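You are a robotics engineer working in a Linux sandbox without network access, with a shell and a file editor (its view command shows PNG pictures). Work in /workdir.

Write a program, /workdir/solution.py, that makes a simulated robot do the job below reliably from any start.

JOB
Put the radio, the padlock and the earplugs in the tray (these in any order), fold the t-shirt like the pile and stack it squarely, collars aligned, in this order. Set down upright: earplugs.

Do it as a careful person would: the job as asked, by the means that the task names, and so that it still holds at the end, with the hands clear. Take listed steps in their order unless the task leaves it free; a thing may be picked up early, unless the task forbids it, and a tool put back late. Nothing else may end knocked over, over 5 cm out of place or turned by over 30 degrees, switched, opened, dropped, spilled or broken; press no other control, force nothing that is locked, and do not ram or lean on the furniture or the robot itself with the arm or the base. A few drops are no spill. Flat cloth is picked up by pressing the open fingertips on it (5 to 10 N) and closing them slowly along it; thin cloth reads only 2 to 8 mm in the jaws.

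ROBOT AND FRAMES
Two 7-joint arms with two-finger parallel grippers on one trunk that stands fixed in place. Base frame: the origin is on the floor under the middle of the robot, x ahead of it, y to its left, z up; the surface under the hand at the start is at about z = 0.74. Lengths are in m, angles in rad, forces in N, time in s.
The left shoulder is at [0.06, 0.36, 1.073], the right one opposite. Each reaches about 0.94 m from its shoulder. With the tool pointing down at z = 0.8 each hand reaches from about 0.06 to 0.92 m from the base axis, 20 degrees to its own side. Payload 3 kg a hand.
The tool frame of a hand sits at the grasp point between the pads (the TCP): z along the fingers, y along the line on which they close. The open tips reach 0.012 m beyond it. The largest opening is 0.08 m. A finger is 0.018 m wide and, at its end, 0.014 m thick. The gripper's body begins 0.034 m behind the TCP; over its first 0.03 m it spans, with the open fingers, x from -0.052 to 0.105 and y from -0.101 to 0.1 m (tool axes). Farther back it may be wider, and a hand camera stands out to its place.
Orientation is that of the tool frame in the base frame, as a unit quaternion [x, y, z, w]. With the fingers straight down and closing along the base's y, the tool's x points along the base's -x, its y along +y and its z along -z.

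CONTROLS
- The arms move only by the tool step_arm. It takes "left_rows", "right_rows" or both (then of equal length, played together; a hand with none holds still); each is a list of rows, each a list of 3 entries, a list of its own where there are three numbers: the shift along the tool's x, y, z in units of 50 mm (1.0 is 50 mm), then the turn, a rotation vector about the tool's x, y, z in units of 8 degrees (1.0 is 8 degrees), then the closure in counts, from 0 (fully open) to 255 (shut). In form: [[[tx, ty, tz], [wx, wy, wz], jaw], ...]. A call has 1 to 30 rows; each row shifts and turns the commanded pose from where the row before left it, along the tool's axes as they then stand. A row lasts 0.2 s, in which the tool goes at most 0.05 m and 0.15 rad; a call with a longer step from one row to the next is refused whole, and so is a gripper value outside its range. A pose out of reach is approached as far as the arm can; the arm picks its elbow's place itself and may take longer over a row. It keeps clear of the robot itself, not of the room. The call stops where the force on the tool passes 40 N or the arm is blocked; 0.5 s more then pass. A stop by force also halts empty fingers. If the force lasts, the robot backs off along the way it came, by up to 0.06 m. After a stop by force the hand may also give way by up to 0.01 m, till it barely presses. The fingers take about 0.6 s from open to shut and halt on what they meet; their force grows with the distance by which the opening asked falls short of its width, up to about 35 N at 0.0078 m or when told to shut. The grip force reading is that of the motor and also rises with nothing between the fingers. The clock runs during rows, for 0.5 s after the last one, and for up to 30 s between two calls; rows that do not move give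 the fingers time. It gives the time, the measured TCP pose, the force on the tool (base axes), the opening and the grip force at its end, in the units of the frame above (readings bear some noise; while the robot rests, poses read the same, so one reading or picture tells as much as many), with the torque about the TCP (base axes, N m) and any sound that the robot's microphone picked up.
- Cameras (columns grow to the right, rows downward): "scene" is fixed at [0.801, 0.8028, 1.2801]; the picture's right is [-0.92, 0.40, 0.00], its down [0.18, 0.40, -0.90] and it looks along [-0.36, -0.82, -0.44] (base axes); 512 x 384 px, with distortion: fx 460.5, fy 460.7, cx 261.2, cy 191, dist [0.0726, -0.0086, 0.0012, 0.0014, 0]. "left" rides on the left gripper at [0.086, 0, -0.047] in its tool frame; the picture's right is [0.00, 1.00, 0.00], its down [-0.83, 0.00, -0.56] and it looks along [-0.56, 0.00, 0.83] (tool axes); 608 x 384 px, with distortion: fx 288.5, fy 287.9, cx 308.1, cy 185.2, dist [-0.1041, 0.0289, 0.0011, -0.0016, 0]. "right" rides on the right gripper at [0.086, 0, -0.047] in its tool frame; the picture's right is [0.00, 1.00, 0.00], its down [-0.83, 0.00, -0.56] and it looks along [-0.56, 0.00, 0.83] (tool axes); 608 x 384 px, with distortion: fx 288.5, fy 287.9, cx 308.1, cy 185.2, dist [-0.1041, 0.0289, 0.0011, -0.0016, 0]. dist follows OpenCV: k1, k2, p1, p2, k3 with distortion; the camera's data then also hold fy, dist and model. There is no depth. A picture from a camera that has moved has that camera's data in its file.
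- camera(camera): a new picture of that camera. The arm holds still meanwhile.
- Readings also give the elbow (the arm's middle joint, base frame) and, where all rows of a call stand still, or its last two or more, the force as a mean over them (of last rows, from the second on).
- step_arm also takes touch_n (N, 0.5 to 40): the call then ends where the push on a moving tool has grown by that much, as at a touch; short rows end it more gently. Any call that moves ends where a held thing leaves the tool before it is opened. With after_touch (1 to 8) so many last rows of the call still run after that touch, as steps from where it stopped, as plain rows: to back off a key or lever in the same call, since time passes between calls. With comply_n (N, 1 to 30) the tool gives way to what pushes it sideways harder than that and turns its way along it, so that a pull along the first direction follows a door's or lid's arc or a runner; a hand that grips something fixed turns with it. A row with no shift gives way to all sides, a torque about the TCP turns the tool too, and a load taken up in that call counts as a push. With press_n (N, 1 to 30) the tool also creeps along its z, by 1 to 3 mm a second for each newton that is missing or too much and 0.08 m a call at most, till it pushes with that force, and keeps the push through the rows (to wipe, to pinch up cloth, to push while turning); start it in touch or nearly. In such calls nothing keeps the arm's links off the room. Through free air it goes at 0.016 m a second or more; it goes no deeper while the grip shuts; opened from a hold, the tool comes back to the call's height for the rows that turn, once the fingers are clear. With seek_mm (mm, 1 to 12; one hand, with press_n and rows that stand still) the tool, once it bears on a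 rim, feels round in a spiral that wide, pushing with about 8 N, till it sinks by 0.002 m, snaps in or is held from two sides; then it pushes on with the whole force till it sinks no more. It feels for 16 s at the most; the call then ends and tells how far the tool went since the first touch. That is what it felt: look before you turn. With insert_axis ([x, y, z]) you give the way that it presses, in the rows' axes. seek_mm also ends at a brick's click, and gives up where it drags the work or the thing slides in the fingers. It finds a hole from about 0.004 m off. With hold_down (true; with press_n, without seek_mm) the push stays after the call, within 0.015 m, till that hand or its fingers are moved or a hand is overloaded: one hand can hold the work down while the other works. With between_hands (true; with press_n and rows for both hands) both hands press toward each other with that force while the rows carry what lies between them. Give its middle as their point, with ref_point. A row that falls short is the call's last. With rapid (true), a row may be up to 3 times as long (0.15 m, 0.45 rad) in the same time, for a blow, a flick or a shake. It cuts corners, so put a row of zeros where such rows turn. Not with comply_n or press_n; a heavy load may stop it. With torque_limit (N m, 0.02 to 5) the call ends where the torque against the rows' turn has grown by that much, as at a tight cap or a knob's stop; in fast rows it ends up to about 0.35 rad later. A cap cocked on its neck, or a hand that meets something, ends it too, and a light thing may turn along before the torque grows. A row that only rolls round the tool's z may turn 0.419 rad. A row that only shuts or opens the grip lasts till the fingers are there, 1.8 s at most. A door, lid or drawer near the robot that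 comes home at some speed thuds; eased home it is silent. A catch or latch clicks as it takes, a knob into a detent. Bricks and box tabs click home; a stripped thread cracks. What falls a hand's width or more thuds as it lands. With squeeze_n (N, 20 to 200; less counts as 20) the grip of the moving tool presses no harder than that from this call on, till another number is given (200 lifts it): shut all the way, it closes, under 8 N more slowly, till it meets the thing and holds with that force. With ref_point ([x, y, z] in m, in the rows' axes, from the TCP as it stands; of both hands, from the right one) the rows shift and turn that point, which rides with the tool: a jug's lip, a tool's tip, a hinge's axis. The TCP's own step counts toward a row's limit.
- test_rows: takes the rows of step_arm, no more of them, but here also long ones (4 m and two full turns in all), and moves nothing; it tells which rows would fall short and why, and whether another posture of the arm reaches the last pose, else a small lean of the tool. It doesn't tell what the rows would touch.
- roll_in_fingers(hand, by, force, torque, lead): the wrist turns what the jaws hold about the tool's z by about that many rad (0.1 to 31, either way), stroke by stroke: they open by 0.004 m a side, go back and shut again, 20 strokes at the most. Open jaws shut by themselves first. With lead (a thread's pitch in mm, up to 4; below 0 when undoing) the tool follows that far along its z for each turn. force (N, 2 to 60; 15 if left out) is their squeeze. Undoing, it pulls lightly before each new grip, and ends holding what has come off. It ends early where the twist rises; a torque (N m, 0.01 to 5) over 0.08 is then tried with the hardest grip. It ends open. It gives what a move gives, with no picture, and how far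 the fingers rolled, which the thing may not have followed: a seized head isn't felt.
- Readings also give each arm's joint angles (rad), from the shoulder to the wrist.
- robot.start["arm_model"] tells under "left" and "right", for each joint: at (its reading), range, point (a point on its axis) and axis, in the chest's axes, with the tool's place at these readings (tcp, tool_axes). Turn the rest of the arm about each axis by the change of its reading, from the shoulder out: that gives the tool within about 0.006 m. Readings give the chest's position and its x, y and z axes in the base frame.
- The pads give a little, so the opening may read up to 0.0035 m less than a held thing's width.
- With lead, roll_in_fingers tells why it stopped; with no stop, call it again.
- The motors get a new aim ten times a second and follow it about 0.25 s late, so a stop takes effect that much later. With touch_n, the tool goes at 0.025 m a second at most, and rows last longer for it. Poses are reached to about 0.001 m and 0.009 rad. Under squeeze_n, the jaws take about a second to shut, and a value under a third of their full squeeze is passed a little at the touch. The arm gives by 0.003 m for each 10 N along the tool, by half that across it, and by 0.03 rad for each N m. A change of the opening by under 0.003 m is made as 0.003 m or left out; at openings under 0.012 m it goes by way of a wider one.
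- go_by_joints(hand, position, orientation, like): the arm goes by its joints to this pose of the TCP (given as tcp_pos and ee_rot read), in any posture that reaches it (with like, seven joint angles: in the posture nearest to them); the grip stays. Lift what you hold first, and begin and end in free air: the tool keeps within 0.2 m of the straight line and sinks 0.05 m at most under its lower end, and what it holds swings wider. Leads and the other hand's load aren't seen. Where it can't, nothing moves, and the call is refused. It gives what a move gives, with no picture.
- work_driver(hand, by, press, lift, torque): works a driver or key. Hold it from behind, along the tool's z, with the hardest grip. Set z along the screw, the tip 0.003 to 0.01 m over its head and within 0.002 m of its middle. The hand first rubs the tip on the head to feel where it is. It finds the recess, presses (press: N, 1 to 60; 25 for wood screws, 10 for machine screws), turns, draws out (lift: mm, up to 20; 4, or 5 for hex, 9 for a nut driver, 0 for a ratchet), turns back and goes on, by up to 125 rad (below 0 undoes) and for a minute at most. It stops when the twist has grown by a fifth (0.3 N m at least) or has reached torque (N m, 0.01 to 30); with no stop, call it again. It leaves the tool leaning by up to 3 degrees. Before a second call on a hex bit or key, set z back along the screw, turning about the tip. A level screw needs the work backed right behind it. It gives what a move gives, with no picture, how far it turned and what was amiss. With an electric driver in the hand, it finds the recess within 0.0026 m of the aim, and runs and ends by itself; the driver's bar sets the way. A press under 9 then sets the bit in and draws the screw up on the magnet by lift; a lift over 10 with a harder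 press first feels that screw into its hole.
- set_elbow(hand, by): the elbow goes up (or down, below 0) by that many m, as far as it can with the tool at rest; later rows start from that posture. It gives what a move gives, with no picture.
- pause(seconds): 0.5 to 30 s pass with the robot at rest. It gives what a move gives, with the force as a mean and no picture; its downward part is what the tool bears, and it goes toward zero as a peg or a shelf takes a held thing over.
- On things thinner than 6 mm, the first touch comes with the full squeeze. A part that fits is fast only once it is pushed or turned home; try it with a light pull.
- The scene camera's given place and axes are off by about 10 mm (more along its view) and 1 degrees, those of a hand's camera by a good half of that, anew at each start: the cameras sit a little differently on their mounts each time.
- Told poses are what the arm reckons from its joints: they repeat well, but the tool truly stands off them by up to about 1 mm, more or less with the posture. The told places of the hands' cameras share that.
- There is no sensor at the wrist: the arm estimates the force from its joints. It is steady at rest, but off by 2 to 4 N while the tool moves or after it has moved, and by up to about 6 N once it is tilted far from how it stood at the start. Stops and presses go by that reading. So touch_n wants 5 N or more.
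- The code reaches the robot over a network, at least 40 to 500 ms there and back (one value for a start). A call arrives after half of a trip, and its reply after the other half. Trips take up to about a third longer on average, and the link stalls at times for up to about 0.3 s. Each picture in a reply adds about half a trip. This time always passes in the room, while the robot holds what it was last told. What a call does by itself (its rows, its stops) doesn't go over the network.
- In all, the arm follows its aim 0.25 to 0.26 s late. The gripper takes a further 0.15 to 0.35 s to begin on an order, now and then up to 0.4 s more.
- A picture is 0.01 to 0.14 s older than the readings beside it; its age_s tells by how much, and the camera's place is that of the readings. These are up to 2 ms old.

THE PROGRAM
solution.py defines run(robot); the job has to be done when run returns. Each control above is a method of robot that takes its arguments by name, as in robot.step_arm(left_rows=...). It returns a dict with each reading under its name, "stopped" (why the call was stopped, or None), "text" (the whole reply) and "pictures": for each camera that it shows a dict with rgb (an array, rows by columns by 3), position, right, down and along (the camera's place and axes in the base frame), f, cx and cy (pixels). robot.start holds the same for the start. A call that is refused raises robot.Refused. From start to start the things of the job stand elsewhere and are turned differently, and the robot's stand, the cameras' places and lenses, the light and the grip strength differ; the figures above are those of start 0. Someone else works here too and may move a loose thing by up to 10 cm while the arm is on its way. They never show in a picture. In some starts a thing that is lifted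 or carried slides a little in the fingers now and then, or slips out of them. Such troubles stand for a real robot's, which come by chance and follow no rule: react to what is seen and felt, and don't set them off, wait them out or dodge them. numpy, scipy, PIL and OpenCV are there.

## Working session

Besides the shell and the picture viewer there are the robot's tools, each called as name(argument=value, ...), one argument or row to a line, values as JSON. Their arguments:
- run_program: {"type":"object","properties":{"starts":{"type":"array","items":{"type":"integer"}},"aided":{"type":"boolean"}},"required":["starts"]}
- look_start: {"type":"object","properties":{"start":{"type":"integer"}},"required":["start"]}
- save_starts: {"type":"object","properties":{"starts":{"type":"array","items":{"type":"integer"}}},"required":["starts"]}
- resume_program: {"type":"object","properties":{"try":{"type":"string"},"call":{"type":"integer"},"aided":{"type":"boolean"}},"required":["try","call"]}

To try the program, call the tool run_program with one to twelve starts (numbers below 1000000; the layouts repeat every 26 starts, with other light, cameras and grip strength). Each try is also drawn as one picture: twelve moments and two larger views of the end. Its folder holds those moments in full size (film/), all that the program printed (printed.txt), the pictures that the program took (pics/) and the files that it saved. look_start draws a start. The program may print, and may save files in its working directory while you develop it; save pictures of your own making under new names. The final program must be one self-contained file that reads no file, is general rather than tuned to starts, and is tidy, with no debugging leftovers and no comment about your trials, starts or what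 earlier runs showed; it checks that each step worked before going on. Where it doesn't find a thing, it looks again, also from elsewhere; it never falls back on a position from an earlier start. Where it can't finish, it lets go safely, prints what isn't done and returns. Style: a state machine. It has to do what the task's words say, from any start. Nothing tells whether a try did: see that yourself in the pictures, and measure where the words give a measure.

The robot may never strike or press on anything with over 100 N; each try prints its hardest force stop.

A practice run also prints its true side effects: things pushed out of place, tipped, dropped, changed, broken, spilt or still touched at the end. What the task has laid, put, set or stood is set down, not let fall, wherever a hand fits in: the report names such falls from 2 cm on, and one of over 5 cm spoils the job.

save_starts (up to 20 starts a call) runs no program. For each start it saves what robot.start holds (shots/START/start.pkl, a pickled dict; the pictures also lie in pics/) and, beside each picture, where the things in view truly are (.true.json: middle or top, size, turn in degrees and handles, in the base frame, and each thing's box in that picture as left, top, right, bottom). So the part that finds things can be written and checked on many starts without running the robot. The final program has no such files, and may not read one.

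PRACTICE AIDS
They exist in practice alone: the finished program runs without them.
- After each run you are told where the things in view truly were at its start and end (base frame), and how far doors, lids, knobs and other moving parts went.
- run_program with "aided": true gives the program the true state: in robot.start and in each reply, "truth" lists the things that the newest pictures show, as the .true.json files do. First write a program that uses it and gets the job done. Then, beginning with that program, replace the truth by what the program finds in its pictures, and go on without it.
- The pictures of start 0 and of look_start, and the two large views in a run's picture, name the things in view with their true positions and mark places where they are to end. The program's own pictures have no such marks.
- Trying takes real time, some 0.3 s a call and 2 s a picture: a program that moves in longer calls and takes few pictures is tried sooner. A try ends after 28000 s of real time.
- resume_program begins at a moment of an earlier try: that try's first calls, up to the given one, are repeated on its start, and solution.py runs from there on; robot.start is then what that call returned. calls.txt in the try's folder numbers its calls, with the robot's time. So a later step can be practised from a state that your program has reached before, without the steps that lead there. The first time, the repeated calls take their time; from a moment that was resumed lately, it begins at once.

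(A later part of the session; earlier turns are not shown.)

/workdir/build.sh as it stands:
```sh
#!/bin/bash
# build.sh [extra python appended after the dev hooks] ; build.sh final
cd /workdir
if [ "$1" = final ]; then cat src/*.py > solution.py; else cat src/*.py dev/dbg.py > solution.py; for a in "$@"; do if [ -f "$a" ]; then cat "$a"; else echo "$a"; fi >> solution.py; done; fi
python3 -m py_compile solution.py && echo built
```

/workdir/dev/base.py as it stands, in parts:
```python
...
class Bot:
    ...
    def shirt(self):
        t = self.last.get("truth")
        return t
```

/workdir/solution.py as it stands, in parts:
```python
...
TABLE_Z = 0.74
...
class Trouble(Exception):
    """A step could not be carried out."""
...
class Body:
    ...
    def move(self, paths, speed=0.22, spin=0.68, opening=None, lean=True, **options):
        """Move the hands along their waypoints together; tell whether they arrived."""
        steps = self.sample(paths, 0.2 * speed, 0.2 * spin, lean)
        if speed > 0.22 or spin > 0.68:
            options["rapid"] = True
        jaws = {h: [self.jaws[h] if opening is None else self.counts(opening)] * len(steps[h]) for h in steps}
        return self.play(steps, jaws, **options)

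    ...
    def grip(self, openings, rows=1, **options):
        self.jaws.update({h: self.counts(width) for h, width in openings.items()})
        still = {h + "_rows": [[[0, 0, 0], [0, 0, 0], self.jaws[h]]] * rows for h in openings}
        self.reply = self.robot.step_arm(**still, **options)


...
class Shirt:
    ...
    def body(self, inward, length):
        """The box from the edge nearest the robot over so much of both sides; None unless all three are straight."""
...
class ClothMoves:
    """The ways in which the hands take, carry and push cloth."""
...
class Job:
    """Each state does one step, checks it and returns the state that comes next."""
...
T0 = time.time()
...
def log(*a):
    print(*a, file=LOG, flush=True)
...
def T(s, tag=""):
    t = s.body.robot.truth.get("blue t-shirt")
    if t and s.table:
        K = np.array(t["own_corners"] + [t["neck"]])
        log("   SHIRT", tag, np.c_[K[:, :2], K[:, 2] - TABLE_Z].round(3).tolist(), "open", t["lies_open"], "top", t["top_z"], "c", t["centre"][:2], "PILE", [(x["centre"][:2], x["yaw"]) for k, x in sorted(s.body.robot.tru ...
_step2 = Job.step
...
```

```bash
cd /workdir && cat src/b_view.py src/d_scene.py
```

```text
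# ---------------------------------------------------------------- pictures

class Grid:
    """A top view of a patch of table: rows run along x, columns along y."""

    def __init__(self, low, high, step):
        self.low, self.step = np.array(low, float), step
        xs, ys = (np.arange(low[i], high[i], step) for i in (0, 1))
        self.xy = np.stack(np.meshgrid(xs, ys, indexing="ij"), -1)
        self.shape = self.xy.shape[:2]

    @classmethod
    def around(cls, centre, half, step):
        return cls(np.asarray(centre) - half, np.asarray(centre) + half, step)

    def cell(self, xy):
        return (np.asarray(xy) - self.low) / self.step

    def read(self, field, xy, outside=0.0):
        cells = np.moveaxis(self.cell(xy).reshape(-1, 2), -1, 0)
        values = ndimage.map_coordinates(field.astype(np.float32, copy=False), cells, order=1, cval=outside)
        return values.reshape(np.shape(xy)[:-1])

    def area(self, mask):
        return float(mask.sum()) * self.step ** 2

    def fill(self, polygon):
        mask = np.zeros(self.shape, np.uint8)
        cv2.fillPoly(mask, [np.round(self.cell(polygon)[:, ::-1] * 16).astype(np.int32)], 1, shift=4)
        return mask > 0

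    def outline(self, mask):
        """The outer contour of a blob, anticlockwise, as table coordinates."""
        found, _ = cv2.findContours(mask.astype(np.uint8), cv2.RETR_EXTERNAL, cv2.CHAIN_APPROX_NONE)
        points = self.low + max(found, key=len)[:, 0, ::-1] * self.step
        return points if cv2.contourArea(points.astype(np.float32), True) > 0 else points[::-1]

    def depth(self, mask):
        """Signed distance to the mask's border, positive inside."""
        inside = cv2.distanceTransform(mask.astype(np.uint8), cv2.DIST_L2, 5)
        outside = cv2.distanceTransform((~mask).astype(np.uint8), cv2.DIST_L2, 5)
        return np.clip(np.where(mask, inside - 0.5, 0.5 - outside) * self.step, -2, 2).astype(np.float32)


class View:
    """A hand camera's picture with its lens model and its colours relative to the table's green."""

    def __init__(self, picture, hand, gap=0.08, green=None):
        self.hand = hand
        self.rgb = np.ascontiguousarray(picture["rgb"])
        u, _, vt = np.linalg.svd(np.array([picture[k] for k in ("right", "down", "along")], float).T)
        self.told = np.array(picture["position"], float), u @ vt
        self.mount(np.zeros(6))
        self.lens = np.array([[picture["f"], 0, picture["cx"]],
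                              [0, picture.get("fy", picture["f"]), picture["cy"]], [0, 0, 1.0]])
        self.dist = np.array(picture.get("dist", np.zeros(5)), float)
        self.clear = ~self.fingers(gap)
        self.colour = self.log_colour(self.rgb)
        self.green = self.table_colour(green)

    def mount(self, error):
        """Apply the shift and turn by which the camera sits off its told place."""
        self.position = self.told[0] + self.told[1] @ error[:3]
        self.axes = self.told[1] @ turn(error[3:])

    def fingers(self, gap):
        mask = np.zeros(self.rgb.shape[:2], np.uint8)
        mount = np.array([[0, -0.827, -0.562], [1, 0, 0], [0, -0.562, 0.827]])
        for side in (-1, 1):
            corners = [(x, side * (gap / 2 + y), z) for x in (-0.017, 0.017)
                       for y, z in ((-0.007, 0.018), (0.022, 0.018), (-0.007, -0.015), (0.02, -0.04), (0.047, -0.04))]
            rays = (np.array(corners) - (0.086, 0, -0.047)) @ mount
            cv2.fillConvexPoly(mask, cv2.convexHull(self.pixels(rays).astype(np.int32)), 1)
        return mask > 0

    @staticmethod
    def log_colour(rgb):
        """Red over green, blue over green and brightness, all as logarithms."""
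        log = np.log(cv2.GaussianBlur(rgb.astype(np.float32), (0, 0), 0.8) + 4)
        return np.stack([log[..., 0] - log[..., 1], log[..., 2] - log[..., 1], log.mean(-1)], -1)

    def hide(self, points):
        """Mark what lies behind the body that these points span as not seen."""
        pixels = self.project(points)
        pixels = pixels[pixels[:, 0] != -1000].astype(np.int32)
        if len(pixels) > 2:
            self.clear &= cv2.fillConvexPoly(np.zeros(self.clear.shape, np.uint8), cv2.convexHull(pixels), 1) == 0

    def hide_ball(self, centre, radius):
        sight = unit(centre - self.position)
        side = unit(np.cross(sight, self.axes[:, 1]))
        self.hide([centre + radius * turn(a * sight) @ side for a in np.arange(12) * math.pi / 6])

    def table_colour(self, fallback):
        red, blue = self.colour[..., 0], self.colour[..., 1]
        guess = self.clear & (red < -0.06) & (red > -0.4) & (blue < -0.06) & (blue > -0.45)
        if guess.sum() < 4000:
            return np.array([-0.16, -0.18, 4.5]) if fallback is None else fallback
        return np.median(self.colour[guess], 0)

    def pixels(self, rays):
        depth = np.maximum(rays[..., 2], 1e-3)
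        x, y = rays[..., 0] / depth, rays[..., 1] / depth
        r2 = np.minimum(x * x + y * y, 3.0)
        k1, k2, p1, p2, k3 = self.dist
        gain = 1 + r2 * (k1 + r2 * (k2 + r2 * k3))
        u = x * gain + 2 * p1 * x * y + p2 * (r2 + 2 * x * x)
        v = y * gain + p1 * (r2 + 2 * y * y) + 2 * p2 * x * y
        return np.stack([u * self.lens[0, 0] + self.lens[0, 2], v * self.lens[1, 1] + self.lens[1, 2]], -1)

    def project(self, points):
        rays = (np.asarray(points, float) - self.position) @ self.axes
        pixels = self.pixels(rays)
        pixels[rays[..., 2] < 0.4 * np.linalg.norm(rays, axis=-1)] = -1000
        return pixels

    def top(self, grid, height=0.0, within=True):
        """The picture as seen from above, as if everything lay at one height."""
        return Top(self, grid, height, within)


class Top:
    """A view laid onto a grid, with masks of the colours that matter."""

    def __init__(self, view, grid, height, within):
        self.view, self.grid, self.height = view, grid, height
        points = np.dstack([grid.xy, np.full(grid.shape, TABLE_Z + height)])
        pixels = view.project(points).astype(np.float32)
        self.seen = (cv2.remap(view.clear.astype(np.float32), pixels, None, cv2.INTER_LINEAR) > 0.99) & within
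        colour = cv2.remap(view.colour, pixels, None, cv2.INTER_LINEAR) - view.green.astype(np.float32)
        self.redness, self.blueness, self.light = np.moveaxis(colour, -1, 0)

    @property
    def table(self):
        return self.seen & (np.abs(self.redness) < 0.085) & (np.abs(self.blueness) < 0.11)

    @property
    def blue(self):
        return self.seen & (self.blueness - self.redness > 0.27) & (self.blueness > 0.25)

    @property
    def orange(self):
        return self.seen & (self.redness > 0.55) & (self.blueness < -0.2)

    @property
    def red(self):
        return self.seen & (self.redness > 0.48) & (self.blueness > -0.05)

    @property
    def yellow(self):
        return self.seen & (self.redness > 0.17) & (self.redness < 0.55) & (self.blueness < -0.3)

    @property
    def grey(self):
        return (self.seen & (self.blueness > 0.1) & (self.redness > 0.04) & (self.redness < 0.4)
                & (self.blueness - self.redness < 0.22))


def radio_mask(top):
    """Dull grey blobs, made whole across the display, which is as green as the table."""
    step = top.grid.step
    plain = top.seen & ~top.table & ~grown(top.blue | top.yellow | top.seen & (top.redness > 0.45), 2)
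    mask = np.zeros_like(plain)
    for part in blobs(closed(opened(closed(plain, 0.002 / step), 0.006 / step), 0.019 / step), 0.001 / step ** 2):
        if np.median(top.light[part]) < 0.15 and top.grey[part].mean() > 0.4:
            mask |= hull(part) if top.grid.area(part) < 0.009 else part
    return mask


def padlock_mask(top):
    """Red with what it encloses; in the tray, whose glow reddens other things, only strong red counts."""
    red = top.red & ((top.redness > 0.75) | ~grown(opened(top.orange, 2), 0.02 / top.grid.step))
    return filled(closed(red, 0.013 / top.grid.step))


def earplugs_mask(top):
    return filled(closed(top.yellow, 0.004 / top.grid.step))


def tray_mask(top):
    return filled(closed(top.orange, 0.004 / top.grid.step))


def table_pattern(top):
    """The faint mottling of the bare table, and where it can be seen."""
    bare = shrunk(closed(top.table, 1), 5)
    weight = bare.astype(np.float32)

    def mean(sigma):
        return cv2.GaussianBlur(top.light * weight, (0, 0), sigma) / (cv2.GaussianBlur(weight, (0, 0), sigma) + 1e-4)

    fine = mean(1.0) - 2 * mean(5.0) + mean(7.0)
    return np.clip(fine, -0.015, 0.015) * weight, bare


def calibrate(views, grid):
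    """Find how each hand's camera sits off its told place, by matching the table's mottling between views."""
    patterns = [table_pattern(v.top(grid)) for v in views]
    size, slack, matches = 32, 9, []
    for (i, (first, first_ok)), (j, (second, second_ok)) in itertools.combinations(enumerate(patterns), 2):
        both = first_ok & second_ok
        for r in range(slack, grid.shape[0] - size - slack, size // 2):
            for c in range(slack, grid.shape[1] - size - slack, size // 2):
                if both[r:r + size, c:c + size].mean() < 0.7:
                    continue
                score = cv2.matchTemplate(second[r - slack:r + size + slack, c - slack:c + size + slack],
                                          first[r:r + size, c:c + size], cv2.TM_CCOEFF_NORMED)
                a, b = np.unravel_index(score.argmax(), score.shape)
                if score[a, b] < 0.4 or not (0 < a < 2 * slack and 0 < b < 2 * slack):
                    continue
                peak = [(lo - hi) / (2 * (lo + hi - 2 * score[a, b]) - 1e-9)
                        for lo, hi in ((score[a - 1, b], score[a + 1, b]), (score[a, b - 1], score[a, b + 1]))]
                here = grid.xy[r, c] + (size - 1) / 2 * grid.step
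                matches.append((i, j, *here, *(here + (np.array([a, b]) - slack + peak) * grid.step), score[a, b]))
    if len(matches) < 12:
        return {h: np.zeros(6) for h in HANDS}
    matches = np.array(matches)
    pairs = matches[:, :2].astype(int)
    spots = np.dstack([matches[:, 2:6].reshape(-1, 2, 2), np.full(pairs.shape, TABLE_Z)])
    origins, frames = np.array([v.position for v in views]), np.array([v.axes for v in views])
    rays = np.einsum("nka,nkab->nkb", spots - origins[pairs], frames[pairs])
    spread = np.tile([0.004] * 3 + [0.008] * 3, 2)

    def misfit(x):
        error = dict(zip(HANDS, (x * spread).reshape(2, 6)))
        origin = np.array([v.told[0] + v.told[1] @ error[v.hand][:3] for v in views])[pairs]
        way = np.einsum("nkab,nkb->nka", np.array([v.told[1] @ turn(error[v.hand][3:]) for v in views])[pairs], rays)
        hits = origin[..., :2] + way[..., :2] * ((TABLE_Z - origin[..., 2]) / way[..., 2])[..., None]
        gap = (hits[:, 0] - hits[:, 1]) / 0.0015
        return np.r_[(gap * matches[:, 6:] / (1 + (gap ** 2).sum(1, keepdims=True)) ** 0.3).ravel(), 0.7 * x]

    x = least_squares(misfit, np.zeros(12), loss="soft_l1").x
    return dict(zip(HANDS, (x * spread).reshape(2, 6)))



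# ---------------------------------------------------------------- the table and the solid things on it

class Table:
    """The table's near edge, its bare top and the walls that bound it."""

    def __init__(self, views, shoulders):
        self.grid = grid = Grid((-0.1, -1.1), (1.5, 1.3), 0.005)
        green, seen = np.zeros((2,) + grid.shape, bool)
        for view in views:
            top = view.top(grid)
            steep = np.linalg.norm(grid.xy - view.position[:2], axis=-1) < 2.6 * (view.position[2] - TABLE_Z)
            green |= opened(top.table, 2) & steep
            seen |= top.seen & steep
        parts = blobs(closed(green, 3), 4000)
        if not parts:
            raise Trouble("no table in view")
        outline = grid.outline(parts[0])
        border = outline[grid.read(shrunk(seen, 4), outline) > 0.5]
        angle = max(np.radians(np.arange(0, 90, 0.25)),
                    key=lambda a: sum(self.side(outline, border, a + k * QUARTER)[2] for k in range(4)))
        sides = [self.side(outline, border, angle + k * QUARTER) for k in range(4)]
        self.inward, self.edge, _ = max(sides, key=lambda s: s[1])
        self.left = left_of(self.inward)
        self.walls = [(normal, offset) for normal, offset, length in sides
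                      if length * grid.step > 0.1 and min(s[:2] @ normal for s in shoulders) > offset + 0.1]
        self.top = grid.fill(cv2.convexHull(outline.astype(np.float32))[:, 0])

    @staticmethod
    def side(outline, border, angle):
        """The inward normal of the table's side at an angle, its offset, and on how many points it rests."""
        normal = heading(angle)
        depths = border @ normal
        depths = depths[depths < (outline @ normal).min() + 0.03]
        if len(depths) == 0:
            return normal, (outline @ normal).min(), 0
        middle = np.median(depths)
        return normal, middle - 0.002, np.exp(-0.5 * ((depths - middle) / 0.004) ** 2).sum()

    @property
    def yaw(self):
        return angle_of(self.inward)

    def place(self, deep, across):
        """The point so deep in from the near edge and so far to the left."""
        return (self.edge + deep) * self.inward + across * self.left

    def deep(self, xy):
        return np.asarray(xy)[..., :2] @ self.inward - self.edge

    def across(self, xy):
        return np.asarray(xy)[..., :2] @ self.left

    def covers(self, grid):
        return self.grid.read(shrunk(self.top, 1), grid.xy) > 0.5


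class Solid:
    """A box on the table: its middle, the angle of its long axis, its half sizes and its height."""

    def __init__(self, centre, angle, half, height):
        self.centre, self.angle, self.half, self.height = np.array(centre, float), angle, np.array(half), height

    @property
    def along(self):
        return heading(self.angle)

    @property
    def corners(self):
        return rectangle(self.centre, self.angle, self.half)

    def local(self, xy):
        return (np.asarray(xy) - self.centre) @ np.array([self.along, left_of(self.along)]).T

    def point(self, ahead, left):
        return self.centre + ahead * self.along + left * left_of(self.along)

    def shifted(self, shift):
        return Solid(self.centre + shift, self.angle, self.half, self.height)

    def distance(self, xy):
        """Signed distance from the outline, positive outside."""
        beyond = np.abs(self.local(xy)) - self.half
        return np.linalg.norm(np.maximum(beyond, 0), axis=-1) + np.minimum(beyond.max(-1), 0)

    def fitted(self, grid, evidence, free=False):
        """This box shifted and turned, and resized if free, to cover the most positive evidence."""
        near = (np.abs(self.distance(grid.xy)) < 0.025) & (evidence != 0)
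        points, weights = grid.xy[near], evidence[near]

        def box(x):
            grow = 0.01 * x[3:] if free else 0
            return Solid(self.centre + 0.01 * x[:2], self.angle + 0.01 * x[2] / self.half.max(),
                         self.half + grow, self.height)

        def loss(x):
            trial = box(x)
            return -weights @ np.prod(1 + np.tanh((trial.half - np.abs(trial.local(points))) / 0.003), -1)

        size = 5 if free else 3
        simplex = np.r_[np.zeros((1, size)), 0.4 * np.eye(size)]
        return box(minimize(loss, simplex[0], method="Nelder-Mead",
                            options={"initial_simplex": simplex, "xatol": 0.02, "fatol": 1e9}).x)


def footprint(views, grid, heights, colour, background=None, within=True):
    """Evidence for where a thing of one colour stands: 1 inside, -1 outside, 0 where nothing shows."""
    inside, outside = np.zeros((2,) + grid.shape)
    for view in views:
        tops = [view.top(grid, h, within) for h in heights]
        masks = [colour(t) for t in tops]
        inside += np.all(masks, 0)
        outside += np.any([(t.seen if background is None else background(t)) & ~m for t, m in zip(tops, masks)], 0)
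    return np.sign(inside - 1.5 * outside)


def box_around(grid, mask, height):
    centre, sides, degrees = cv2.minAreaRect(grid.xy[mask].astype(np.float32))
    angle = math.radians(degrees) + (QUARTER if sides[1] > sides[0] else 0)
    return Solid(centre, angle, np.sort(sides)[::-1] / 2, height)


class Kind:
    """What is known of a thing beforehand: its body's half sizes, its height, its colour and what juts from it."""

    def __init__(self, name, half, height, colour, tail=0.0, grasp=0.016):
        self.name, self.half, self.height, self.colour = name, np.array(half), height, colour
        self.tail, self.grasp = tail, grasp

    def find(self, views, table, near=None, radius=0.16, floor=0.0):
        """The thing's body as a box that points toward its tail, or None."""
        grid = (Grid((0.1, -1.0), (1.25, 1.1), 0.003) if near is None else Grid.around(near, radius, 0.0015))
        heights = (floor + 0.2 * self.height, floor + 0.85 * self.height)
        evidence = footprint(views, grid, heights, self.colour, within=table.covers(grid))
        area = 4 * self.half.prod()
        boxes = []
        for part in blobs(opened(evidence > 0, 0.008 / grid.step), 0.4 * area / grid.step ** 2):
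            box = box_around(grid, part, self.height)
            boxes.append((np.abs(np.log(box.half / self.half)).sum() + 1 - grid.area(part) / (4 * box.half.prod()), box))
        if not boxes or min(b[0] for b in boxes) > 0.8:
            return None
        box = min(boxes, key=lambda b: b[0])[1]
        if not self.tail:
            return Solid(box.centre, 0.0, self.half, self.height)
        tops = [v.top(grid, floor + 0.5 * self.height, table.covers(grid)) for v in views]
        metal = sum(t.grey & ~grown(self.colour(t), 0.004 / grid.step) for t in tops)
        options = []
        for quarter in range(0, 4, 1 if self.half[0] < 1.5 * self.half[1] else 2):
            body = Solid(box.centre, box.angle + quarter * QUARTER, self.half, self.height)
            zone = Solid(body.point(self.half[0] + 0.021, 0), body.angle, (0.013, self.half[1]), 0)
            options.append((metal[grid.fill(zone.corners)].sum(), body))
        return max(options, key=lambda o: o[0])[1].fitted(grid, evidence)

    def whole(self, body):
        """The box round the body and its tail."""
        return Solid(body.point(self.tail / 2, 0), body.angle, self.half + (self.tail / 2, 0), self.height)


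ITEMS = (Kind("radio", (0.049, 0.025), 0.03, radio_mask, tail=0.04),
         Kind("padlock", (0.024, 0.019), 0.02, padlock_mask, tail=0.033),
         Kind("earplugs", (0.022, 0.022), 0.045, earplugs_mask, grasp=0.028))
TRAY_HEIGHT, TRAY_FLOOR, TRAY_WALL = 0.04, 0.004, 0.004


def tray_footprint(views, grid):
    return footprint(views, grid, (0.01, TRAY_HEIGHT - 0.002), tray_mask,
                     lambda t: opened(closed(t.table, 1), 0.02 / grid.step))


def tray_stands(view, tray):
    """Whether a picture agrees with where the tray is thought to be."""
    grid = Grid.around(tray.centre, 0.26, 0.002)
    evidence, distance = tray_footprint([view], grid), tray.distance(grid.xy)
    return grid.area(opened((evidence * np.sign(distance) > 0) & (np.abs(distance) > 0.008), 1)) < 2e-4


def find_tray(views, known=None):
    """The tray's outer box; where it is known already, its size is kept."""
    grid = Grid((0.1, -1.0), (1.25, 1.1), 0.003) if known is None else Grid.around(known.centre, 0.26, 0.002)
    evidence = tray_footprint(views, grid)
    parts = blobs(opened(evidence > 0, 0.004 / grid.step), 0.008 / grid.step ** 2)
    if not parts:
        return None
    box = box_around(grid, parts[0], TRAY_HEIGHT)
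    if known is None:
        return box.fitted(grid, evidence, free=True)
    turned = known.angle + wrap(box.angle - known.angle, QUARTER)
    trials = [guess.fitted(grid, evidence) for guess in (known, Solid(box.centre, turned, known.half, TRAY_HEIGHT))]
    return max(trials, key=lambda t: evidence[t.distance(grid.xy) < 0].sum())


def box_gap(first, second):
    """How far apart two boxes are; below zero where they overlap."""
    return min(a.distance(np.linspace(b.corners, np.roll(b.corners, 1, 0), 9)).min()
               for a, b in ((first, second), (second, first)))


def lettering(top, cloth):
    """The print on a piece of cloth as a point at its emblem, turned from the words toward that; None without one."""
    inner = shrunk(cloth, 0.005 / top.grid.step)
    if not (inner & top.blue).any():
        return None
    emblem = inner & top.seen & (top.blueness < -0.1) & (top.redness > 0.2)
    words = inner & top.seen & (top.light > np.median(top.light[inner & top.blue]) + 0.45) & (top.blueness > 0.12)
    words &= ~grown(emblem, 0.008 / top.grid.step)
    if top.grid.area(emblem) < 1.5e-4:
        return None
    centre = top.grid.xy[emblem].mean(0)
    words = top.grid.xy[words & (np.linalg.norm(top.grid.xy - centre, axis=-1) < 0.095)]
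    if len(words) * top.grid.step ** 2 < 1.5e-4:
        return Solid(centre, None, (0, 0), top.height)
    upward = angle_of(centre - words.mean(0))
    across_lines = angle_of(np.linalg.eigh(np.cov(words.T))[1][:, 0])
    return Solid(centre, upward + np.clip(0.7 * wrap(across_lines - upward, math.pi), -0.15, 0.15), (0, 0), top.height)


def cloth_mask(top):
    return filled(closed(top.blue, 0.003 / top.grid.step))


PILE_HEIGHT, STACK_HEIGHT = 0.042, 0.062


def find_pile(views, known=None, height=PILE_HEIGHT):
    """The pile of folded shirts as a box that points toward their collars."""
    grid = Grid((0.1, -1.0), (1.25, 1.1), 0.003) if known is None else Grid.around(known.centre, 0.28, 0.002)
    evidence = footprint(views, grid, (height - 0.013, height), cloth_mask, lambda t: t.table)
    parts = blobs(opened(evidence > 0, 0.03 / grid.step), 0.03 / grid.step ** 2)
    boxes = [box_around(grid, part, height) for part in parts]
    squareness = [grid.area(part) / (4 * box.half.prod()) for part, box in zip(parts, boxes)]
    if not parts or max(squareness) < 0.88:
        return None
    merits = squareness if known is None else [-np.linalg.norm(box.centre - known.centre) for box in boxes]
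    box = boxes[int(np.argmax(merits))].fitted(grid, evidence, free=True)
    close = Grid.around(box.centre, 0.2, 0.002)
    face = close.fill(box.corners)
    marks = [lettering(top, face) for top in (v.top(close, height) for v in views) if top.seen[face].mean() > 0.8]
    ways = [mark.along for mark in marks if mark and mark.angle is not None]
    if not ways:
        return None
    quarters = round(wrap(angle_of(np.mean(ways, 0)) - box.angle) / QUARTER)
    return Solid(box.centre, wrap(box.angle + quarters * QUARTER), np.roll(box.half, quarters), height)


def find_heap(views, table, pile):
    """A box round the crumpled shirt."""
    grid = Grid((0.1, -1.0), (1.25, 1.1), 0.004)
    evidence = footprint(views, grid, (0.015,), cloth_mask, lambda t: t.table, table.covers(grid))
    parts = blobs(opened((evidence > 0) & (pile.distance(grid.xy) > 0.02), 2), 0.012 / grid.step ** 2)
    return box_around(grid, parts[0], 0.09) if parts else None
```

```bash
cd /workdir && awk '/^STATE/{s=$0; getline; match($0,/\[[0-9.]+\|[0-9]+\]/); print s, substr($0,RSTART,RLENGTH)}' runs/038_start3/log.txt | cut -c1-90; cat tmp/p1.py; ls runs/038_start3 | head -20; cat runs/038_start3/printed.txt | head -30
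```

```text
STATE survey after #0 cpu 0.7 
STATE choose_item after #14 cpu 9.6 
STATE place_item after #20 cpu 9.8 [42.0|76]
STATE check_item after #26 cpu 9.9 
STATE choose_item after #27 cpu 10.1 
STATE place_item after #34 cpu 10.3 [64.7|112]
STATE check_item after #40 cpu 10.4 
STATE choose_item after #41 cpu 10.5 
STATE check_item after #48 cpu 10.7 
STATE choose_item after #49 cpu 10.8 
STATE place_item after #58 cpu 11.0 [103.4|162]
STATE check_item after #64 cpu 11.2 
STATE choose_item after #65 cpu 11.3 
STATE read_shirt after #68 cpu 11.3 [123.7|190]
STATE take_tip after #72 cpu 11.6 [129.8|199]
STATE take_second after #79 cpu 12.2 [150.2|386]
STATE open_out after #84 cpu 12.6 [161.6|512]
STATE read_shirt after #87 cpu 12.9 [167.9|576]
STATE shake_out after #91 cpu 13.4 [173.8|584]
STATE read_shirt after #98 cpu 13.8 [192.3|743]
STATE fold_side after #102 cpu 14.3 [197.6|751]
STATE read_shirt after #107 cpu 14.6 [208.5|833]
STATE fold_side after #111 cpu 15.2 [215.2|844]
STATE read_shirt after #116 cpu 15.4 [226.2|926]
STATE fold_side after #120 cpu 15.8 [232.0|934]
STATE read_shirt after #125 cpu 16.0 [241.6|1038]
STATE fold_side after #129 cpu 16.4 [247.2|1048]
STATE read_shirt after #134 cpu 16.7 [256.1|1104]
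STATE pull_back after #138 cpu 17.2 [261.2|1113]
STATE read_shirt after #143 cpu 17.5 [271.9|1150]
STATE pull_back after #146 cpu 18.1 [275.3|1156]
STATE read_shirt after #151 cpu 18.4 [284.7|1185]
STATE fold_half after #154 cpu 19.0 [288.2|1191]
STATE line_up after #165 cpu 19.4 [310.4|1364]
STATE slide_packet after #170 cpu 20.1 [320.4|1374]
STATE line_up after #175 cpu 20.3 [332.7|1474]
STATE push_pile after #180 cpu 21.2 [343.3|1486]
STATE line_up after #185 cpu 21.4 [355.2|1502]
STATE stack after #189 cpu 21.9 [361.3|1510]
STATE read_shirt after #198 cpu 22.2 [379.8|1594]
STATE line_up after #201 cpu 22.5 [383.0|1600]
STATE stack after #206 cpu 23.0 [392.7|1610]
STATE read_shirt after #214 cpu 23.2 [411.0|1754]
STATE line_up after #217 cpu 23.7 [414.2|1760]
STATE slide_packet after #222 cpu 24.2 [422.1|1772]
STATE line_up after #226 cpu 24.3 [427.3|1800]
STATE stack after #231 cpu 24.7 [435.5|1810]
STATE check_stack after #240 cpu 25.0 [458.1|2039]
STATE return_pile after #243 cpu 25.2 [463.2|2046]
STATE read_shirt after #244 cpu 25.4 [466.6|2051]
STATE read_shirt after #247 cpu 25.7 [468.5|2055]
STATE read_shirt after #250 cpu 26.0 [470.4|2059]
from S import *
P={0:(0.78,0.33,18),1:(0.65,0.30,-8),2:(0.69,0.45,-16),3:(0.62,0.42,12),4:(0.75,0.44,26),5:(0.69,0.53,16),6:(0.78,0.41,25),7:(0.66,0.43,15),8:(0.75,0.40,0),9:(0.68,0.22,-2),10:(0.62,0.47,-13),11:(0.76,0.39,7),12:(0.60,0.47,2),13:(0.58,0.47,7),15:(0.77,0.47,6),17:(0.54,0.47,2),18:(0.82,0.32,-22),19:(0.85,0.52,14),20:(0.64,0.31,-4),24:(0.70,0.41,-10),25:(0.54,0.31,13)}
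edges={0:.44,4:.44,8:.44,15:.44,18:.49,19:.49,3:.34,16:.34,22:.34,25:.29,12:.24,17:.24}
np.set_printoptions(precision=3,suppress=True)
j=job('031_start1',168); j.cloth=ClothMoves(j.body)
class FV:
    def top(s,g):
        o=type('x',(),{})(); o.seen=np.zeros(g.shape,bool); o.table=o.seen; return o
for s,(x,y,a) in P.items():
    j.table.edge=edges.get(s,.39); j.tray=Solid((j.table.edge+0.3,-0.4-{0:.0,1:.05,18:.05,20:.05,25:.05,9:.2}.get(s,0)),0,(0.105,0.095),0.04)
    j.home=j.pile=Solid((x-0.008,y-0.004),math.radians(a),(0.111,0.1),0.042); t=time.time()
    for pulls in range(5):
        b=j.berth(FV())
        if b: break
        j.pile=j.pile.shifted(-0.06*unit(j.pile.centre-(0.06,0.36)))
    if not b: print(s,'none'); continue
    st=j.station(b,0.02) or j.station(b,0); sh=b.centre-j.pile.centre; back=np.array((x,y))-b.centre
    print(s,'pulls',pulls,'berth',b.centre,'len',round(np.linalg.norm(sh),2),'dir',round(math.degrees(angle_of(sh))%360),'station',st.centre,'push',j.cloth.pusher(j.pile,unit(sh))[3:5] if sh.any() else None,'back',j.cloth.pusher(b,unit(back),True)[3:5] if back.any() else None,round(time.time()-t,1))
calls.txt
film
film.png
log.txt
pics
printed.txt
shots.pkl
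solution.py
state_0.pkl
state_102.pkl
state_107.pkl
state_111.pkl
state_116.pkl
state_120.pkl
state_125.pkl
state_129.pkl
state_134.pkl
state_138.pkl
state_14.pkl
state_143.pkl
pick_item: the fingers met something beside the earplugs
read_shirt: it found no way there; nothing moved
stack: the cloth left the fingers
stack: the fingers took no cloth
return_pile: the arm did not get there (out of reach)
read_shirt: the t-shirt is not in view
read_shirt: the t-shirt is not in view
read_shirt: the t-shirt is not in view
Done.
```

```bash
cd /workdir && cat > dev/t.py <<'EOF'

def T(s, tag=""):
    t = s.body.robot.truth.get("blue t-shirt")
    if t and s.table and "own_corners" in t:
        K = np.array(t["own_corners"] + [t["neck"]])
        log("   SHIRT", tag, np.c_[K[:, :2], K[:, 2] - TABLE_Z].round(3).tolist(), "open", t["lies_open"], "top", t["top_z"], "c", t["centre"][:2], "PILE", [(x["centre"][:2], x["yaw"]) for k, x in sorted(s.body.robot.truth.items()) if k.startswith("folded")])
_step2 = Job.step
def step2_(s, state):
    nxt = _step2(s, state)
    B = lambda b: (b.centre.round(3), (2 * b.half).round(3), round(b.angle, 3)) if isinstance(b, Solid) else b
    if state in ("read_shirt", "line_up", "check_stack", "return_pile"):
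        try:
            T(s, "-> " + nxt)
            log("   area", s.shirt and round(s.shirt.area, 4), "sheet", B(s.sheet), "packet", B(s.packet), "pile", B(s.pile), "goal", B(getattr(s, "goal", None)), s.stacked)
        except Exception as e: log("dbg", repr(e))
    if time.time() - T0 > CAP and nxt not in ("stack", "check_stack", "return_pile") or time.time() - T0 > CAP + 450: return "finish"
    return nxt
Job.step = step2_
CAP = 2200
Job.home = Job.goal = Job.tail = None; Job.shakes = 0; Job.laid_out = Job.ending = False
SLIPS = {}
_carry = ClothMoves.carry
def carry_(s, paths, **o):
    spy = s.body.robot
    spy.carries = getattr(spy, "carries", Counter()); spy.carries[spy.state] += 1
    for (x, y), (state, nth, hand) in SLIPS.items():
        if np.linalg.norm(np.array(HOME0[0]) - (x, y)) < 0.03 and (spy.state, spy.carries[spy.state]) == (state, nth):
            log("FORCED SLIP", hand)
            s.body.jaws[hand] = 150
            s.body.move(paths, **o)
            s.body.grip({hand: 0.0})
            raise Trouble("the cloth left the fingers")
    return _carry(s, paths, **o)
ClothMoves.carry = carry_
HOME0 = []
_survey = Job.survey
def survey_(s):
    r = _survey(s); HOME0[:] = [s.pile.centre]; return r
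Job.survey = survey_
EOF
./build.sh dev/t.py && python3 -m pyflakes solution.py 2>/dev/null | head
```

```text
built
```

run_program(
  starts=[12,19,9,8,21,2],
  aided=true,
)

```text
start 12: the program crashed; ended at 143 s after 68 calls; force stops 0; side effects: shirt is still touched; picture: runs/039_start12/film.png
truly, at the start (base frame, m): radio middle [0.348, -0.288, 0.755], turned 147.0 degrees; shirt tray top [0.54, -0.4, 0.744], turned -90.0 degrees; padlock middle [0.351, -0.09, 0.75], turned 116.0 degrees; earplugs middle [0.404, 0.324, 0.762], turned -136.0 degrees; blue t-shirt middle [0.484, 0.048, 0.77], its own corners (two of the hem, then the upper outer ends) [[0.407, 0.071, 0.742], [0.472, 0.02, 0.744], [0.47, -0.037, 0.741], [0.432, 0.139, 0.741]], the middle of its top edge [0.583, 0.02, 0.749], 18% lying open; tray middle [0.54, -0.4, 0.76], turned -90.0 degrees; folded blue t-shirt middle [0.601, 0.466, 0.771], turned -88.0 degrees; folded blue t-shirt middle [0.61, 0.471, 0.75], turned -90.0 degrees
truly, at the end (base frame, m): radio middle [0.577, -0.41, 0.759], turned -180.0 degrees; shirt tray top [0.54, -0.4, 0.744], turned -90.0 degrees; padlock middle [0.494, -0.434, 0.754], turned 90.0 degrees; earplugs middle [0.496, -0.382, 0.766], turned 89.0 degrees; blue t-shirt middle [0.484, 0.049, 0.769], its own corners (two of the hem, then the upper outer ends) [[0.408, 0.073, 0.741], [0.472, 0.02, 0.744], [0.47, -0.037, 0.741], [0.433, 0.136, 0.743]], the middle of its top edge [0.583, 0.02, 0.749], 17% lying open; folded blue t-shirt middle [0.601, 0.466, 0.771], turned -88.0 degrees; folded blue t-shirt middle [0.61, 0.471, 0.75], turned -90.0 degrees; licence key case middle [0.47, 0.657, 0.748], turned 3.0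 degrees; bus coupler middle [0.355, 0.657, 0.748], turned -2.0 degrees
truly, parts that move: brown mailer right inner wall turns from 90 (shut) to 0 (open) degrees: -0 at the start, -0 to -0 on the way, -0 at the end; brown mailer right wall top turns from 90 (shut) to 0 (open) degrees: -0 at the start, -0 to -0 on the way, -0 at the end; brown mailer right outer wall turns from 90 (shut) to 0 (open) degrees: -0 at the start, -0 to -0 on the way, -0 at the end; brown mailer right front ear turns from 90 (shut) to 0 (open) degrees: -0 at the start, -0 to -0 on the way, -0 at the end; brown mailer right back ear turns from 90 (shut) to 0 (open) degrees: 0 at the start, 0 to 0 on the way, 0 at the end
Traceback (most recent call last):
  File "solution.py", line 2084, in run
    Job(Spy(robot)).run()
    ~~~~~~~~~~~~~~~~~~~^^
  File "solution.py", line 1291, in run
    state = self.step(state)
  File "solution.py", line 2093, in step2_
    nxt = _step2(s, state)
  File "solution.py", line 2065, in step_
    return _step(s, state)
  File "solution.py", line 1299, in step
    return getattr(self, state)()
           ~~~~~~~~~~~~~~~~~~~~^^
  File "solution.py", line 1639, in tow_tip
    self.cloth.carry({hand: path}, spin=1.0)
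    ~~~~~~~~~~~~~~~~^^^^^^^^^^^^^^^^^^^^^^^^
  File "solution.py", line 2109, in carry_
    spy.carries = getattr(spy, "carries", Counter()); spy.carries[spy.state] += 1
                                                      ~~~~~~~~~~~^^^^^^^^^^^
TypeError: 'function' object is not subscriptable

start 19: the program crashed; ended at 156 s after 92 calls; force stops 0; side effects: shirt is still touched; picture: runs/039_start19/film.png
truly, at the start (base frame, m): radio middle [0.583, -0.29, 0.755], turned 11.0 degrees; shirt tray top [0.79, -0.35, 0.744], turned -90.0 degrees; padlock middle [0.719, -0.164, 0.75], turned -28.0 degrees; earplugs middle [0.602, 0.357, 0.762], turned 65.0 degrees; blue t-shirt middle [0.759, 0.129, 0.77], its own corners (two of the hem, then the upper outer ends) [[0.689, 0.168, 0.742], [0.742, 0.104, 0.744], [0.727, 0.049, 0.741], [0.727, 0.229, 0.741]], the middle of its top edge [0.85, 0.082, 0.749], 18% lying open
truly, at the end (base frame, m): radio middle [0.831, -0.358, 0.759], turned 0.0 degrees; shirt tray top [0.79, -0.35, 0.744], turned -90.0 degrees; padlock middle [0.745, -0.381, 0.754], turned 0.0 degrees; earplugs middle [0.745, -0.289, 0.766], turned 110.0 degrees; blue t-shirt middle [0.759, 0.13, 0.769], its own corners (two of the hem, then the upper outer ends) [[0.689, 0.17, 0.742], [0.741, 0.104, 0.744], [0.727, 0.049, 0.741], [0.731, 0.232, 0.74]], the middle of its top edge [0.85, 0.082, 0.749], 18% lying open; folded blue t-shirt middle [0.847, 0.517, 0.771], turned -76.0 degrees; folded blue t-shirt middle [0.857, 0.53, 0.75], turned -79.0 degrees
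pick_item: the padlock is not in the grip
Traceback (most recent call last):
  File "solution.py", line 2084, in run
    Job(Spy(robot)).run()
    ~~~~~~~~~~~~~~~~~~~^^
  File "solution.py", line 1291, in run
    state = self.step(state)
  File "solution.py", line 2093, in step2_
    nxt = _step2(s, state)
  File "solution.py", line 2065, in step_
    return _step(s, state)
  File "solution.py", line 1299, in step
    return getattr(self, state)()
           ~~~~~~~~~~~~~~~~~~~~^^
  File "solution.py", line 1639, in tow_tip
    self.cloth.carry({hand: path}, spin=1.0)
    ~~~~~~~~~~~~~~~~^^^^^^^^^^^^^^^^^^^^^^^^
  File "solution.py", line 2109, in carry_
    spy.carries = getattr(spy, "carries", Counter()); spy.carries[spy.state] += 1
                                                      ~~~~~~~~~~~^^^^^^^^^^^
TypeError: 'function' object is not subscriptable

start 9: the program crashed; ended at 123 s after 67 calls; force stops 0; side effects: shirt is still touched; picture: runs/039_start9/film.png
truly, at the start (base frame, m): radio middle [0.457, -0.486, 0.755], turned -180.0 degrees; shirt tray top [0.69, -0.65, 0.744], turned -90.0 degrees; padlock middle [0.575, -0.361, 0.75], turned 135.0 degrees; earplugs middle [0.562, -0.021, 0.762], turned 49.0 degrees; blue t-shirt middle [0.667, -0.166, 0.77], its own corners (two of the hem, then the upper outer ends) [[0.601, -0.119, 0.742], [0.646, -0.188, 0.744], [0.625, -0.241, 0.741], [0.647, -0.063, 0.741]], the middle of its top edge [0.75, -0.224, 0.749], 18% lying open; folded blue t-shirt middle [0.685, 0.224, 0.771], turned -92.0 degrees; folded blue t-shirt middle [0.694, 0.225, 0.75], turned -95.0 degrees
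truly, at the end (base frame, m): radio middle [0.728, -0.655, 0.759], turned 179.0 degrees; shirt tray top [0.69, -0.65, 0.744], turned -90.0 degrees; padlock middle [0.636, -0.681, 0.754], turned 90.0 degrees; earplugs middle [0.643, -0.627, 0.766], turned 4.0 degrees; blue t-shirt middle [0.666, -0.164, 0.769], its own corners (two of the hem, then the upper outer ends) [[0.602, -0.117, 0.741], [0.646, -0.188, 0.744], [0.625, -0.241, 0.741], [0.651, -0.059, 0.741]], the middle of its top edge [0.75, -0.224, 0.749], 17% lying open; folded blue t-shirt middle [0.685, 0.224, 0.771], turned -92.0 degrees; folded blue t-shirt middle [0.694, 0.225, 0.75], turned -95.0 degrees; bus coupler middle [0.505, 0.407, 0.748], turned -2.0 degrees; brown mailer right inner wall middle [0.553, 0.499, 0.741], turned to -0.0 degrees (shut 90.0, open 0.0); licence key case middle [0.62, 0.407, 0.748], turned 3.0 degrees; brown mailer right wall top middle [0.553, 0.537, 0.741], turned to -0.0 degrees (shut 90.0, open 0.0); brown mailer right front ear middle [0.467, 0.592, 0.741], turned to -0.0 degrees (shut 90.0, open 0.0); brown mailer right outer wall middle [0.553, 0.576, 0.741], turned to -0.0 degrees (shut 90.0, open 0.0); brown mailer right back ear middle [0.638, 0.593, 0.741], turned to 0.0 degrees (shut 90.0, open 0.0)
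truly, parts that move: brown mailer right inner wall turns from 90 (shut) to 0 (open) degrees: -0 at the start, -0 to -0 on the way, -0 at the end; brown mailer right front ear turns from 90 (shut) to 0 (open) degrees: -0 at the start, -0 to -0 on the way, -0 at the end; brown mailer right wall top turns from 90 (shut) to 0 (open) degrees: -0 at the start, -0 to -0 on the way, -0 at the end; brown mailer right outer wall turns from 90 (shut) to 0 (open) degrees: -0 at the start, -0 to -0 on the way, -0 at the end; brown mailer right back ear turns from 90 (shut) to 0 (open) degrees: 0 at the start, 0 to 0 on the way, 0 at the end
Traceback (most recent call last):
  File "solution.py", line 2084, in run
    Job(Spy(robot)).run()
    ~~~~~~~~~~~~~~~~~~~^^
  File "solution.py", line 1291, in run
    state = self.step(state)
  File "solution.py", line 2093, in step2_
    nxt = _step2(s, state)
  File "solution.py", line 2065, in step_
    return _step(s, state)
  File "solution.py", line 1299, in step
    return getattr(self, state)()
           ~~~~~~~~~~~~~~~~~~~~^^
  File "solution.py", line 1639, in tow_tip
    self.cloth.carry({hand: path}, spin=1.0)
    ~~~~~~~~~~~~~~~~^^^^^^^^^^^^^^^^^^^^^^^^
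  File "solution.py", line 2109, in carry_
    spy.carries = getattr(spy, "carries", Counter()); spy.carries[spy.state] += 1
                                                      ~~~~~~~~~~~^^^^^^^^^^^
TypeError: 'function' object is not subscriptable

start 8: the program crashed; ended at 116 s after 67 calls; force stops 0; side effects: shirt is still touched; picture: runs/039_start8/film.png
truly, at the start (base frame, m): radio middle [0.657, -0.236, 0.755], turned -119.0 degrees; shirt tray top [0.74, -0.45, 0.744], turned -90.0 degrees; padlock middle [0.571, -0.345, 0.75], turned 58.0 degrees; earplugs middle [0.588, 0.127, 0.762], turned 14.0 degrees; blue t-shirt middle [0.723, -0.021, 0.77], its own corners (two of the hem, then the upper outer ends) [[0.645, -0.004, 0.742], [0.714, -0.049, 0.744], [0.716, -0.107, 0.741], [0.664, 0.066, 0.741]], the middle of its top edge [0.823, -0.04, 0.749], 18% lying open; folded blue t-shirt middle [0.752, 0.402, 0.771], turned -90.0 degrees; folded blue t-shirt middle [0.76, 0.405, 0.75], turned -92.0 degrees; tray middle [0.74, -0.45, 0.76], turned -90.0 degrees
truly, at the end (base frame, m): radio middle [0.781, -0.46, 0.759], turned 180.0 degrees; shirt tray top [0.74, -0.45, 0.744], turned -90.0 degrees; padlock middle [0.692, -0.486, 0.754], turned 90.0 degrees; earplugs middle [0.696, -0.433, 0.766], turned 14.0 degrees; blue t-shirt middle [0.723, -0.02, 0.77], its own corners (two of the hem, then the upper outer ends) [[0.645, -0.002, 0.742], [0.713, -0.05, 0.744], [0.716, -0.107, 0.741], [0.664, 0.064, 0.741]], the middle of its top edge [0.823, -0.04, 0.749], 17% lying open; folded blue t-shirt middle [0.752, 0.402, 0.771], turned -90.0 degrees; folded blue t-shirt middle [0.76, 0.405, 0.75], turned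 -92.0 degrees; bus coupler middle [0.555, 0.607, 0.748], turned -2.0 degrees
Traceback (most recent call last):
  File "solution.py", line 2084, in run
    Job(Spy(robot)).run()
    ~~~~~~~~~~~~~~~~~~~^^
  File "solution.py", line 1291, in run
    state = self.step(state)
  File "solution.py", line 2093, in step2_
    nxt = _step2(s, state)
  File "solution.py", line 2065, in step_
    return _step(s, state)
  File "solution.py", line 1299, in step
    return getattr(self, state)()
           ~~~~~~~~~~~~~~~~~~~~^^
  File "solution.py", line 1639, in tow_tip
    self.cloth.carry({hand: path}, spin=1.0)
    ~~~~~~~~~~~~~~~~^^^^^^^^^^^^^^^^^^^^^^^^
  File "solution.py", line 2109, in carry_
    spy.carries = getattr(spy, "carries", Counter()); spy.carries[spy.state] += 1
                                                      ~~~~~~~~~~~^^^^^^^^^^^
TypeError: 'function' object is not subscriptable

start 21: the program ran to its end; ended at 71 s after 46 calls; force stops 0; side effects: none; picture: runs/039_start21/film.png
truly, at the start (base frame, m): radio middle [0.691, 0.108, 0.755], turned -125.0 degrees; shirt tray top [0.877, 0.24, 0.744], turned -45.0 degrees; padlock middle [0.626, 0.294, 0.75], turned -163.0 degrees; earplugs middle [0.373, 0.595, 0.762], turned 36.0 degrees; blue t-shirt middle [0.607, 0.508, 0.77], its own corners (two of the hem, then the upper outer ends) [[0.549, 0.451, 0.742], [0.625, 0.483, 0.744], [0.674, 0.453, 0.741], [0.502, 0.505, 0.741]], the middle of its top edge [0.679, 0.58, 0.75], 17% lying open; folded blue t-shirt middle [0.313, 0.815, 0.771], turned -12.0 degrees; folded blue t-shirt middle [0.31, 0.825, 0.75], turned -15.0 degrees
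truly, at the end (base frame, m): radio middle [0.691, 0.108, 0.755], turned -125.0 degrees; shirt tray top [0.877, 0.24, 0.744], turned -45.0 degrees; padlock middle [0.626, 0.294, 0.75], turned -163.0 degrees; earplugs middle [0.373, 0.595, 0.762], turned 36.0 degrees; blue t-shirt middle [0.607, 0.508, 0.77], its own corners (two of the hem, then the upper outer ends) [[0.549, 0.451, 0.742], [0.625, 0.483, 0.744], [0.674, 0.453, 0.741], [0.502, 0.505, 0.741]], the middle of its top edge [0.679, 0.58, 0.75], 17% lying open
survey: the tray or the pile is not in view
survey: the tray or the pile is not in view
survey: the tray or the pile is not in view
Not done: the radio not in the tray, the padlock not in the tray, the earplugs not in the tray, the t-shirt not folded and stacked

start 2: the program crashed; ended at 124 s after 67 calls; force stops 0; side effects: shirt is still touched; picture: runs/039_start2/film.png
truly, at the start (base frame, m): radio middle [0.503, -0.216, 0.755], turned -70.0 degrees; shirt tray top [0.69, -0.4, 0.744], turned -90.0 degrees; padlock middle [0.439, -0.355, 0.75], turned -92.0 degrees; earplugs middle [0.474, 0.27, 0.762], turned -19.0 degrees; blue t-shirt middle [0.631, 0.039, 0.77], its own corners (two of the hem, then the upper outer ends) [[0.553, 0.058, 0.742], [0.62, 0.01, 0.744], [0.62, -0.047, 0.741], [0.575, 0.127, 0.741]], the middle of its top edge [0.731, 0.015, 0.749], 18% lying open; tray middle [0.69, -0.4, 0.76], turned -90.0 degrees; folded blue t-shirt middle [0.688, 0.446, 0.771], turned -106.0 degrees; folded blue t-shirt middle [0.697, 0.445, 0.75], turned -108.0 degrees
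truly, at the end (base frame, m): radio middle [0.709, -0.425, 0.759], turned -89.0 degrees; shirt tray top [0.69, -0.4, 0.744], turned -90.0 degrees; padlock middle [0.733, -0.355, 0.754], turned 180.0 degrees; earplugs middle [0.653, -0.343, 0.766], turned -153.0 degrees; blue t-shirt middle [0.631, 0.04, 0.769], its own corners (two of the hem, then the upper outer ends) [[0.554, 0.061, 0.741], [0.62, 0.01, 0.744], [0.62, -0.047, 0.741], [0.578, 0.13, 0.741]], the middle of its top edge [0.731, 0.016, 0.749], 17% lying open; folded blue t-shirt middle [0.688, 0.446, 0.771], turned -106.0 degrees; folded blue t-shirt middle [0.697, 0.445, 0.75], turned -108.0 degrees; bus coupler middle [0.505, 0.657, 0.748], turned -2.0 degrees
truly, parts that move: brown mailer right inner wall turns from 90 (shut) to 0 (open) degrees: -0 at the start, -0 to -0 on the way, -0 at the end; brown mailer right front ear turns from 90 (shut) to 0 (open) degrees: -0 at the start, -0 to -0 on the way, -0 at the end; brown mailer right wall top turns from 90 (shut) to 0 (open) degrees: -0 at the start, -0 to -0 on the way, -0 at the end; brown mailer right outer wall turns from 90 (shut) to 0 (open) degrees: -0 at the start, -0 to -0 on the way, -0 at the end
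Traceback (most recent call last):
  File "solution.py", line 2084, in run
    Job(Spy(robot)).run()
    ~~~~~~~~~~~~~~~~~~~^^
  File "solution.py", line 1291, in run
    state = self.step(state)
  File "solution.py", line 2093, in step2_
    nxt = _step2(s, state)
  File "solution.py", line 2065, in step_
    return _step(s, state)
  File "solution.py", line 1299, in step
    return getattr(self, state)()
           ~~~~~~~~~~~~~~~~~~~~^^
  File "solution.py", line 1639, in tow_tip
    self.cloth.carry({hand: path}, spin=1.0)
    ~~~~~~~~~~~~~~~~^^^^^^^^^^^^^^^^^^^^^^^^
  File "solution.py", line 2109, in carry_
    spy.carries = getattr(spy, "carries", Counter()); spy.carries[spy.state] += 1
                                                      ~~~~~~~~~~~^^^^^^^^^^^
TypeError: 'function' object is not subscriptable
```

```bash
cd /workdir && sed -i 's/    spy.carries = getattr(spy, "carries", Counter()); spy.carries\[spy.state\] += 1/    CARRIES[spy.state] += 1/; s/spy.carries\[spy.state\]) ==/CARRIES[spy.state]) ==/; s/^SLIPS = {}/SLIPS = {}; CARRIES = Counter()/' dev/t.py && grep -n CARRIES dev/t.py && ./build.sh dev/t.py
```

```text
21:SLIPS = {}; CARRIES = Counter()
25:    CARRIES[spy.state] += 1
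27:        if np.linalg.norm(np.array(HOME0[0]) - (x, y)) < 0.03 and (spy.state, CARRIES[spy.state]) == (state, nth):
built
```

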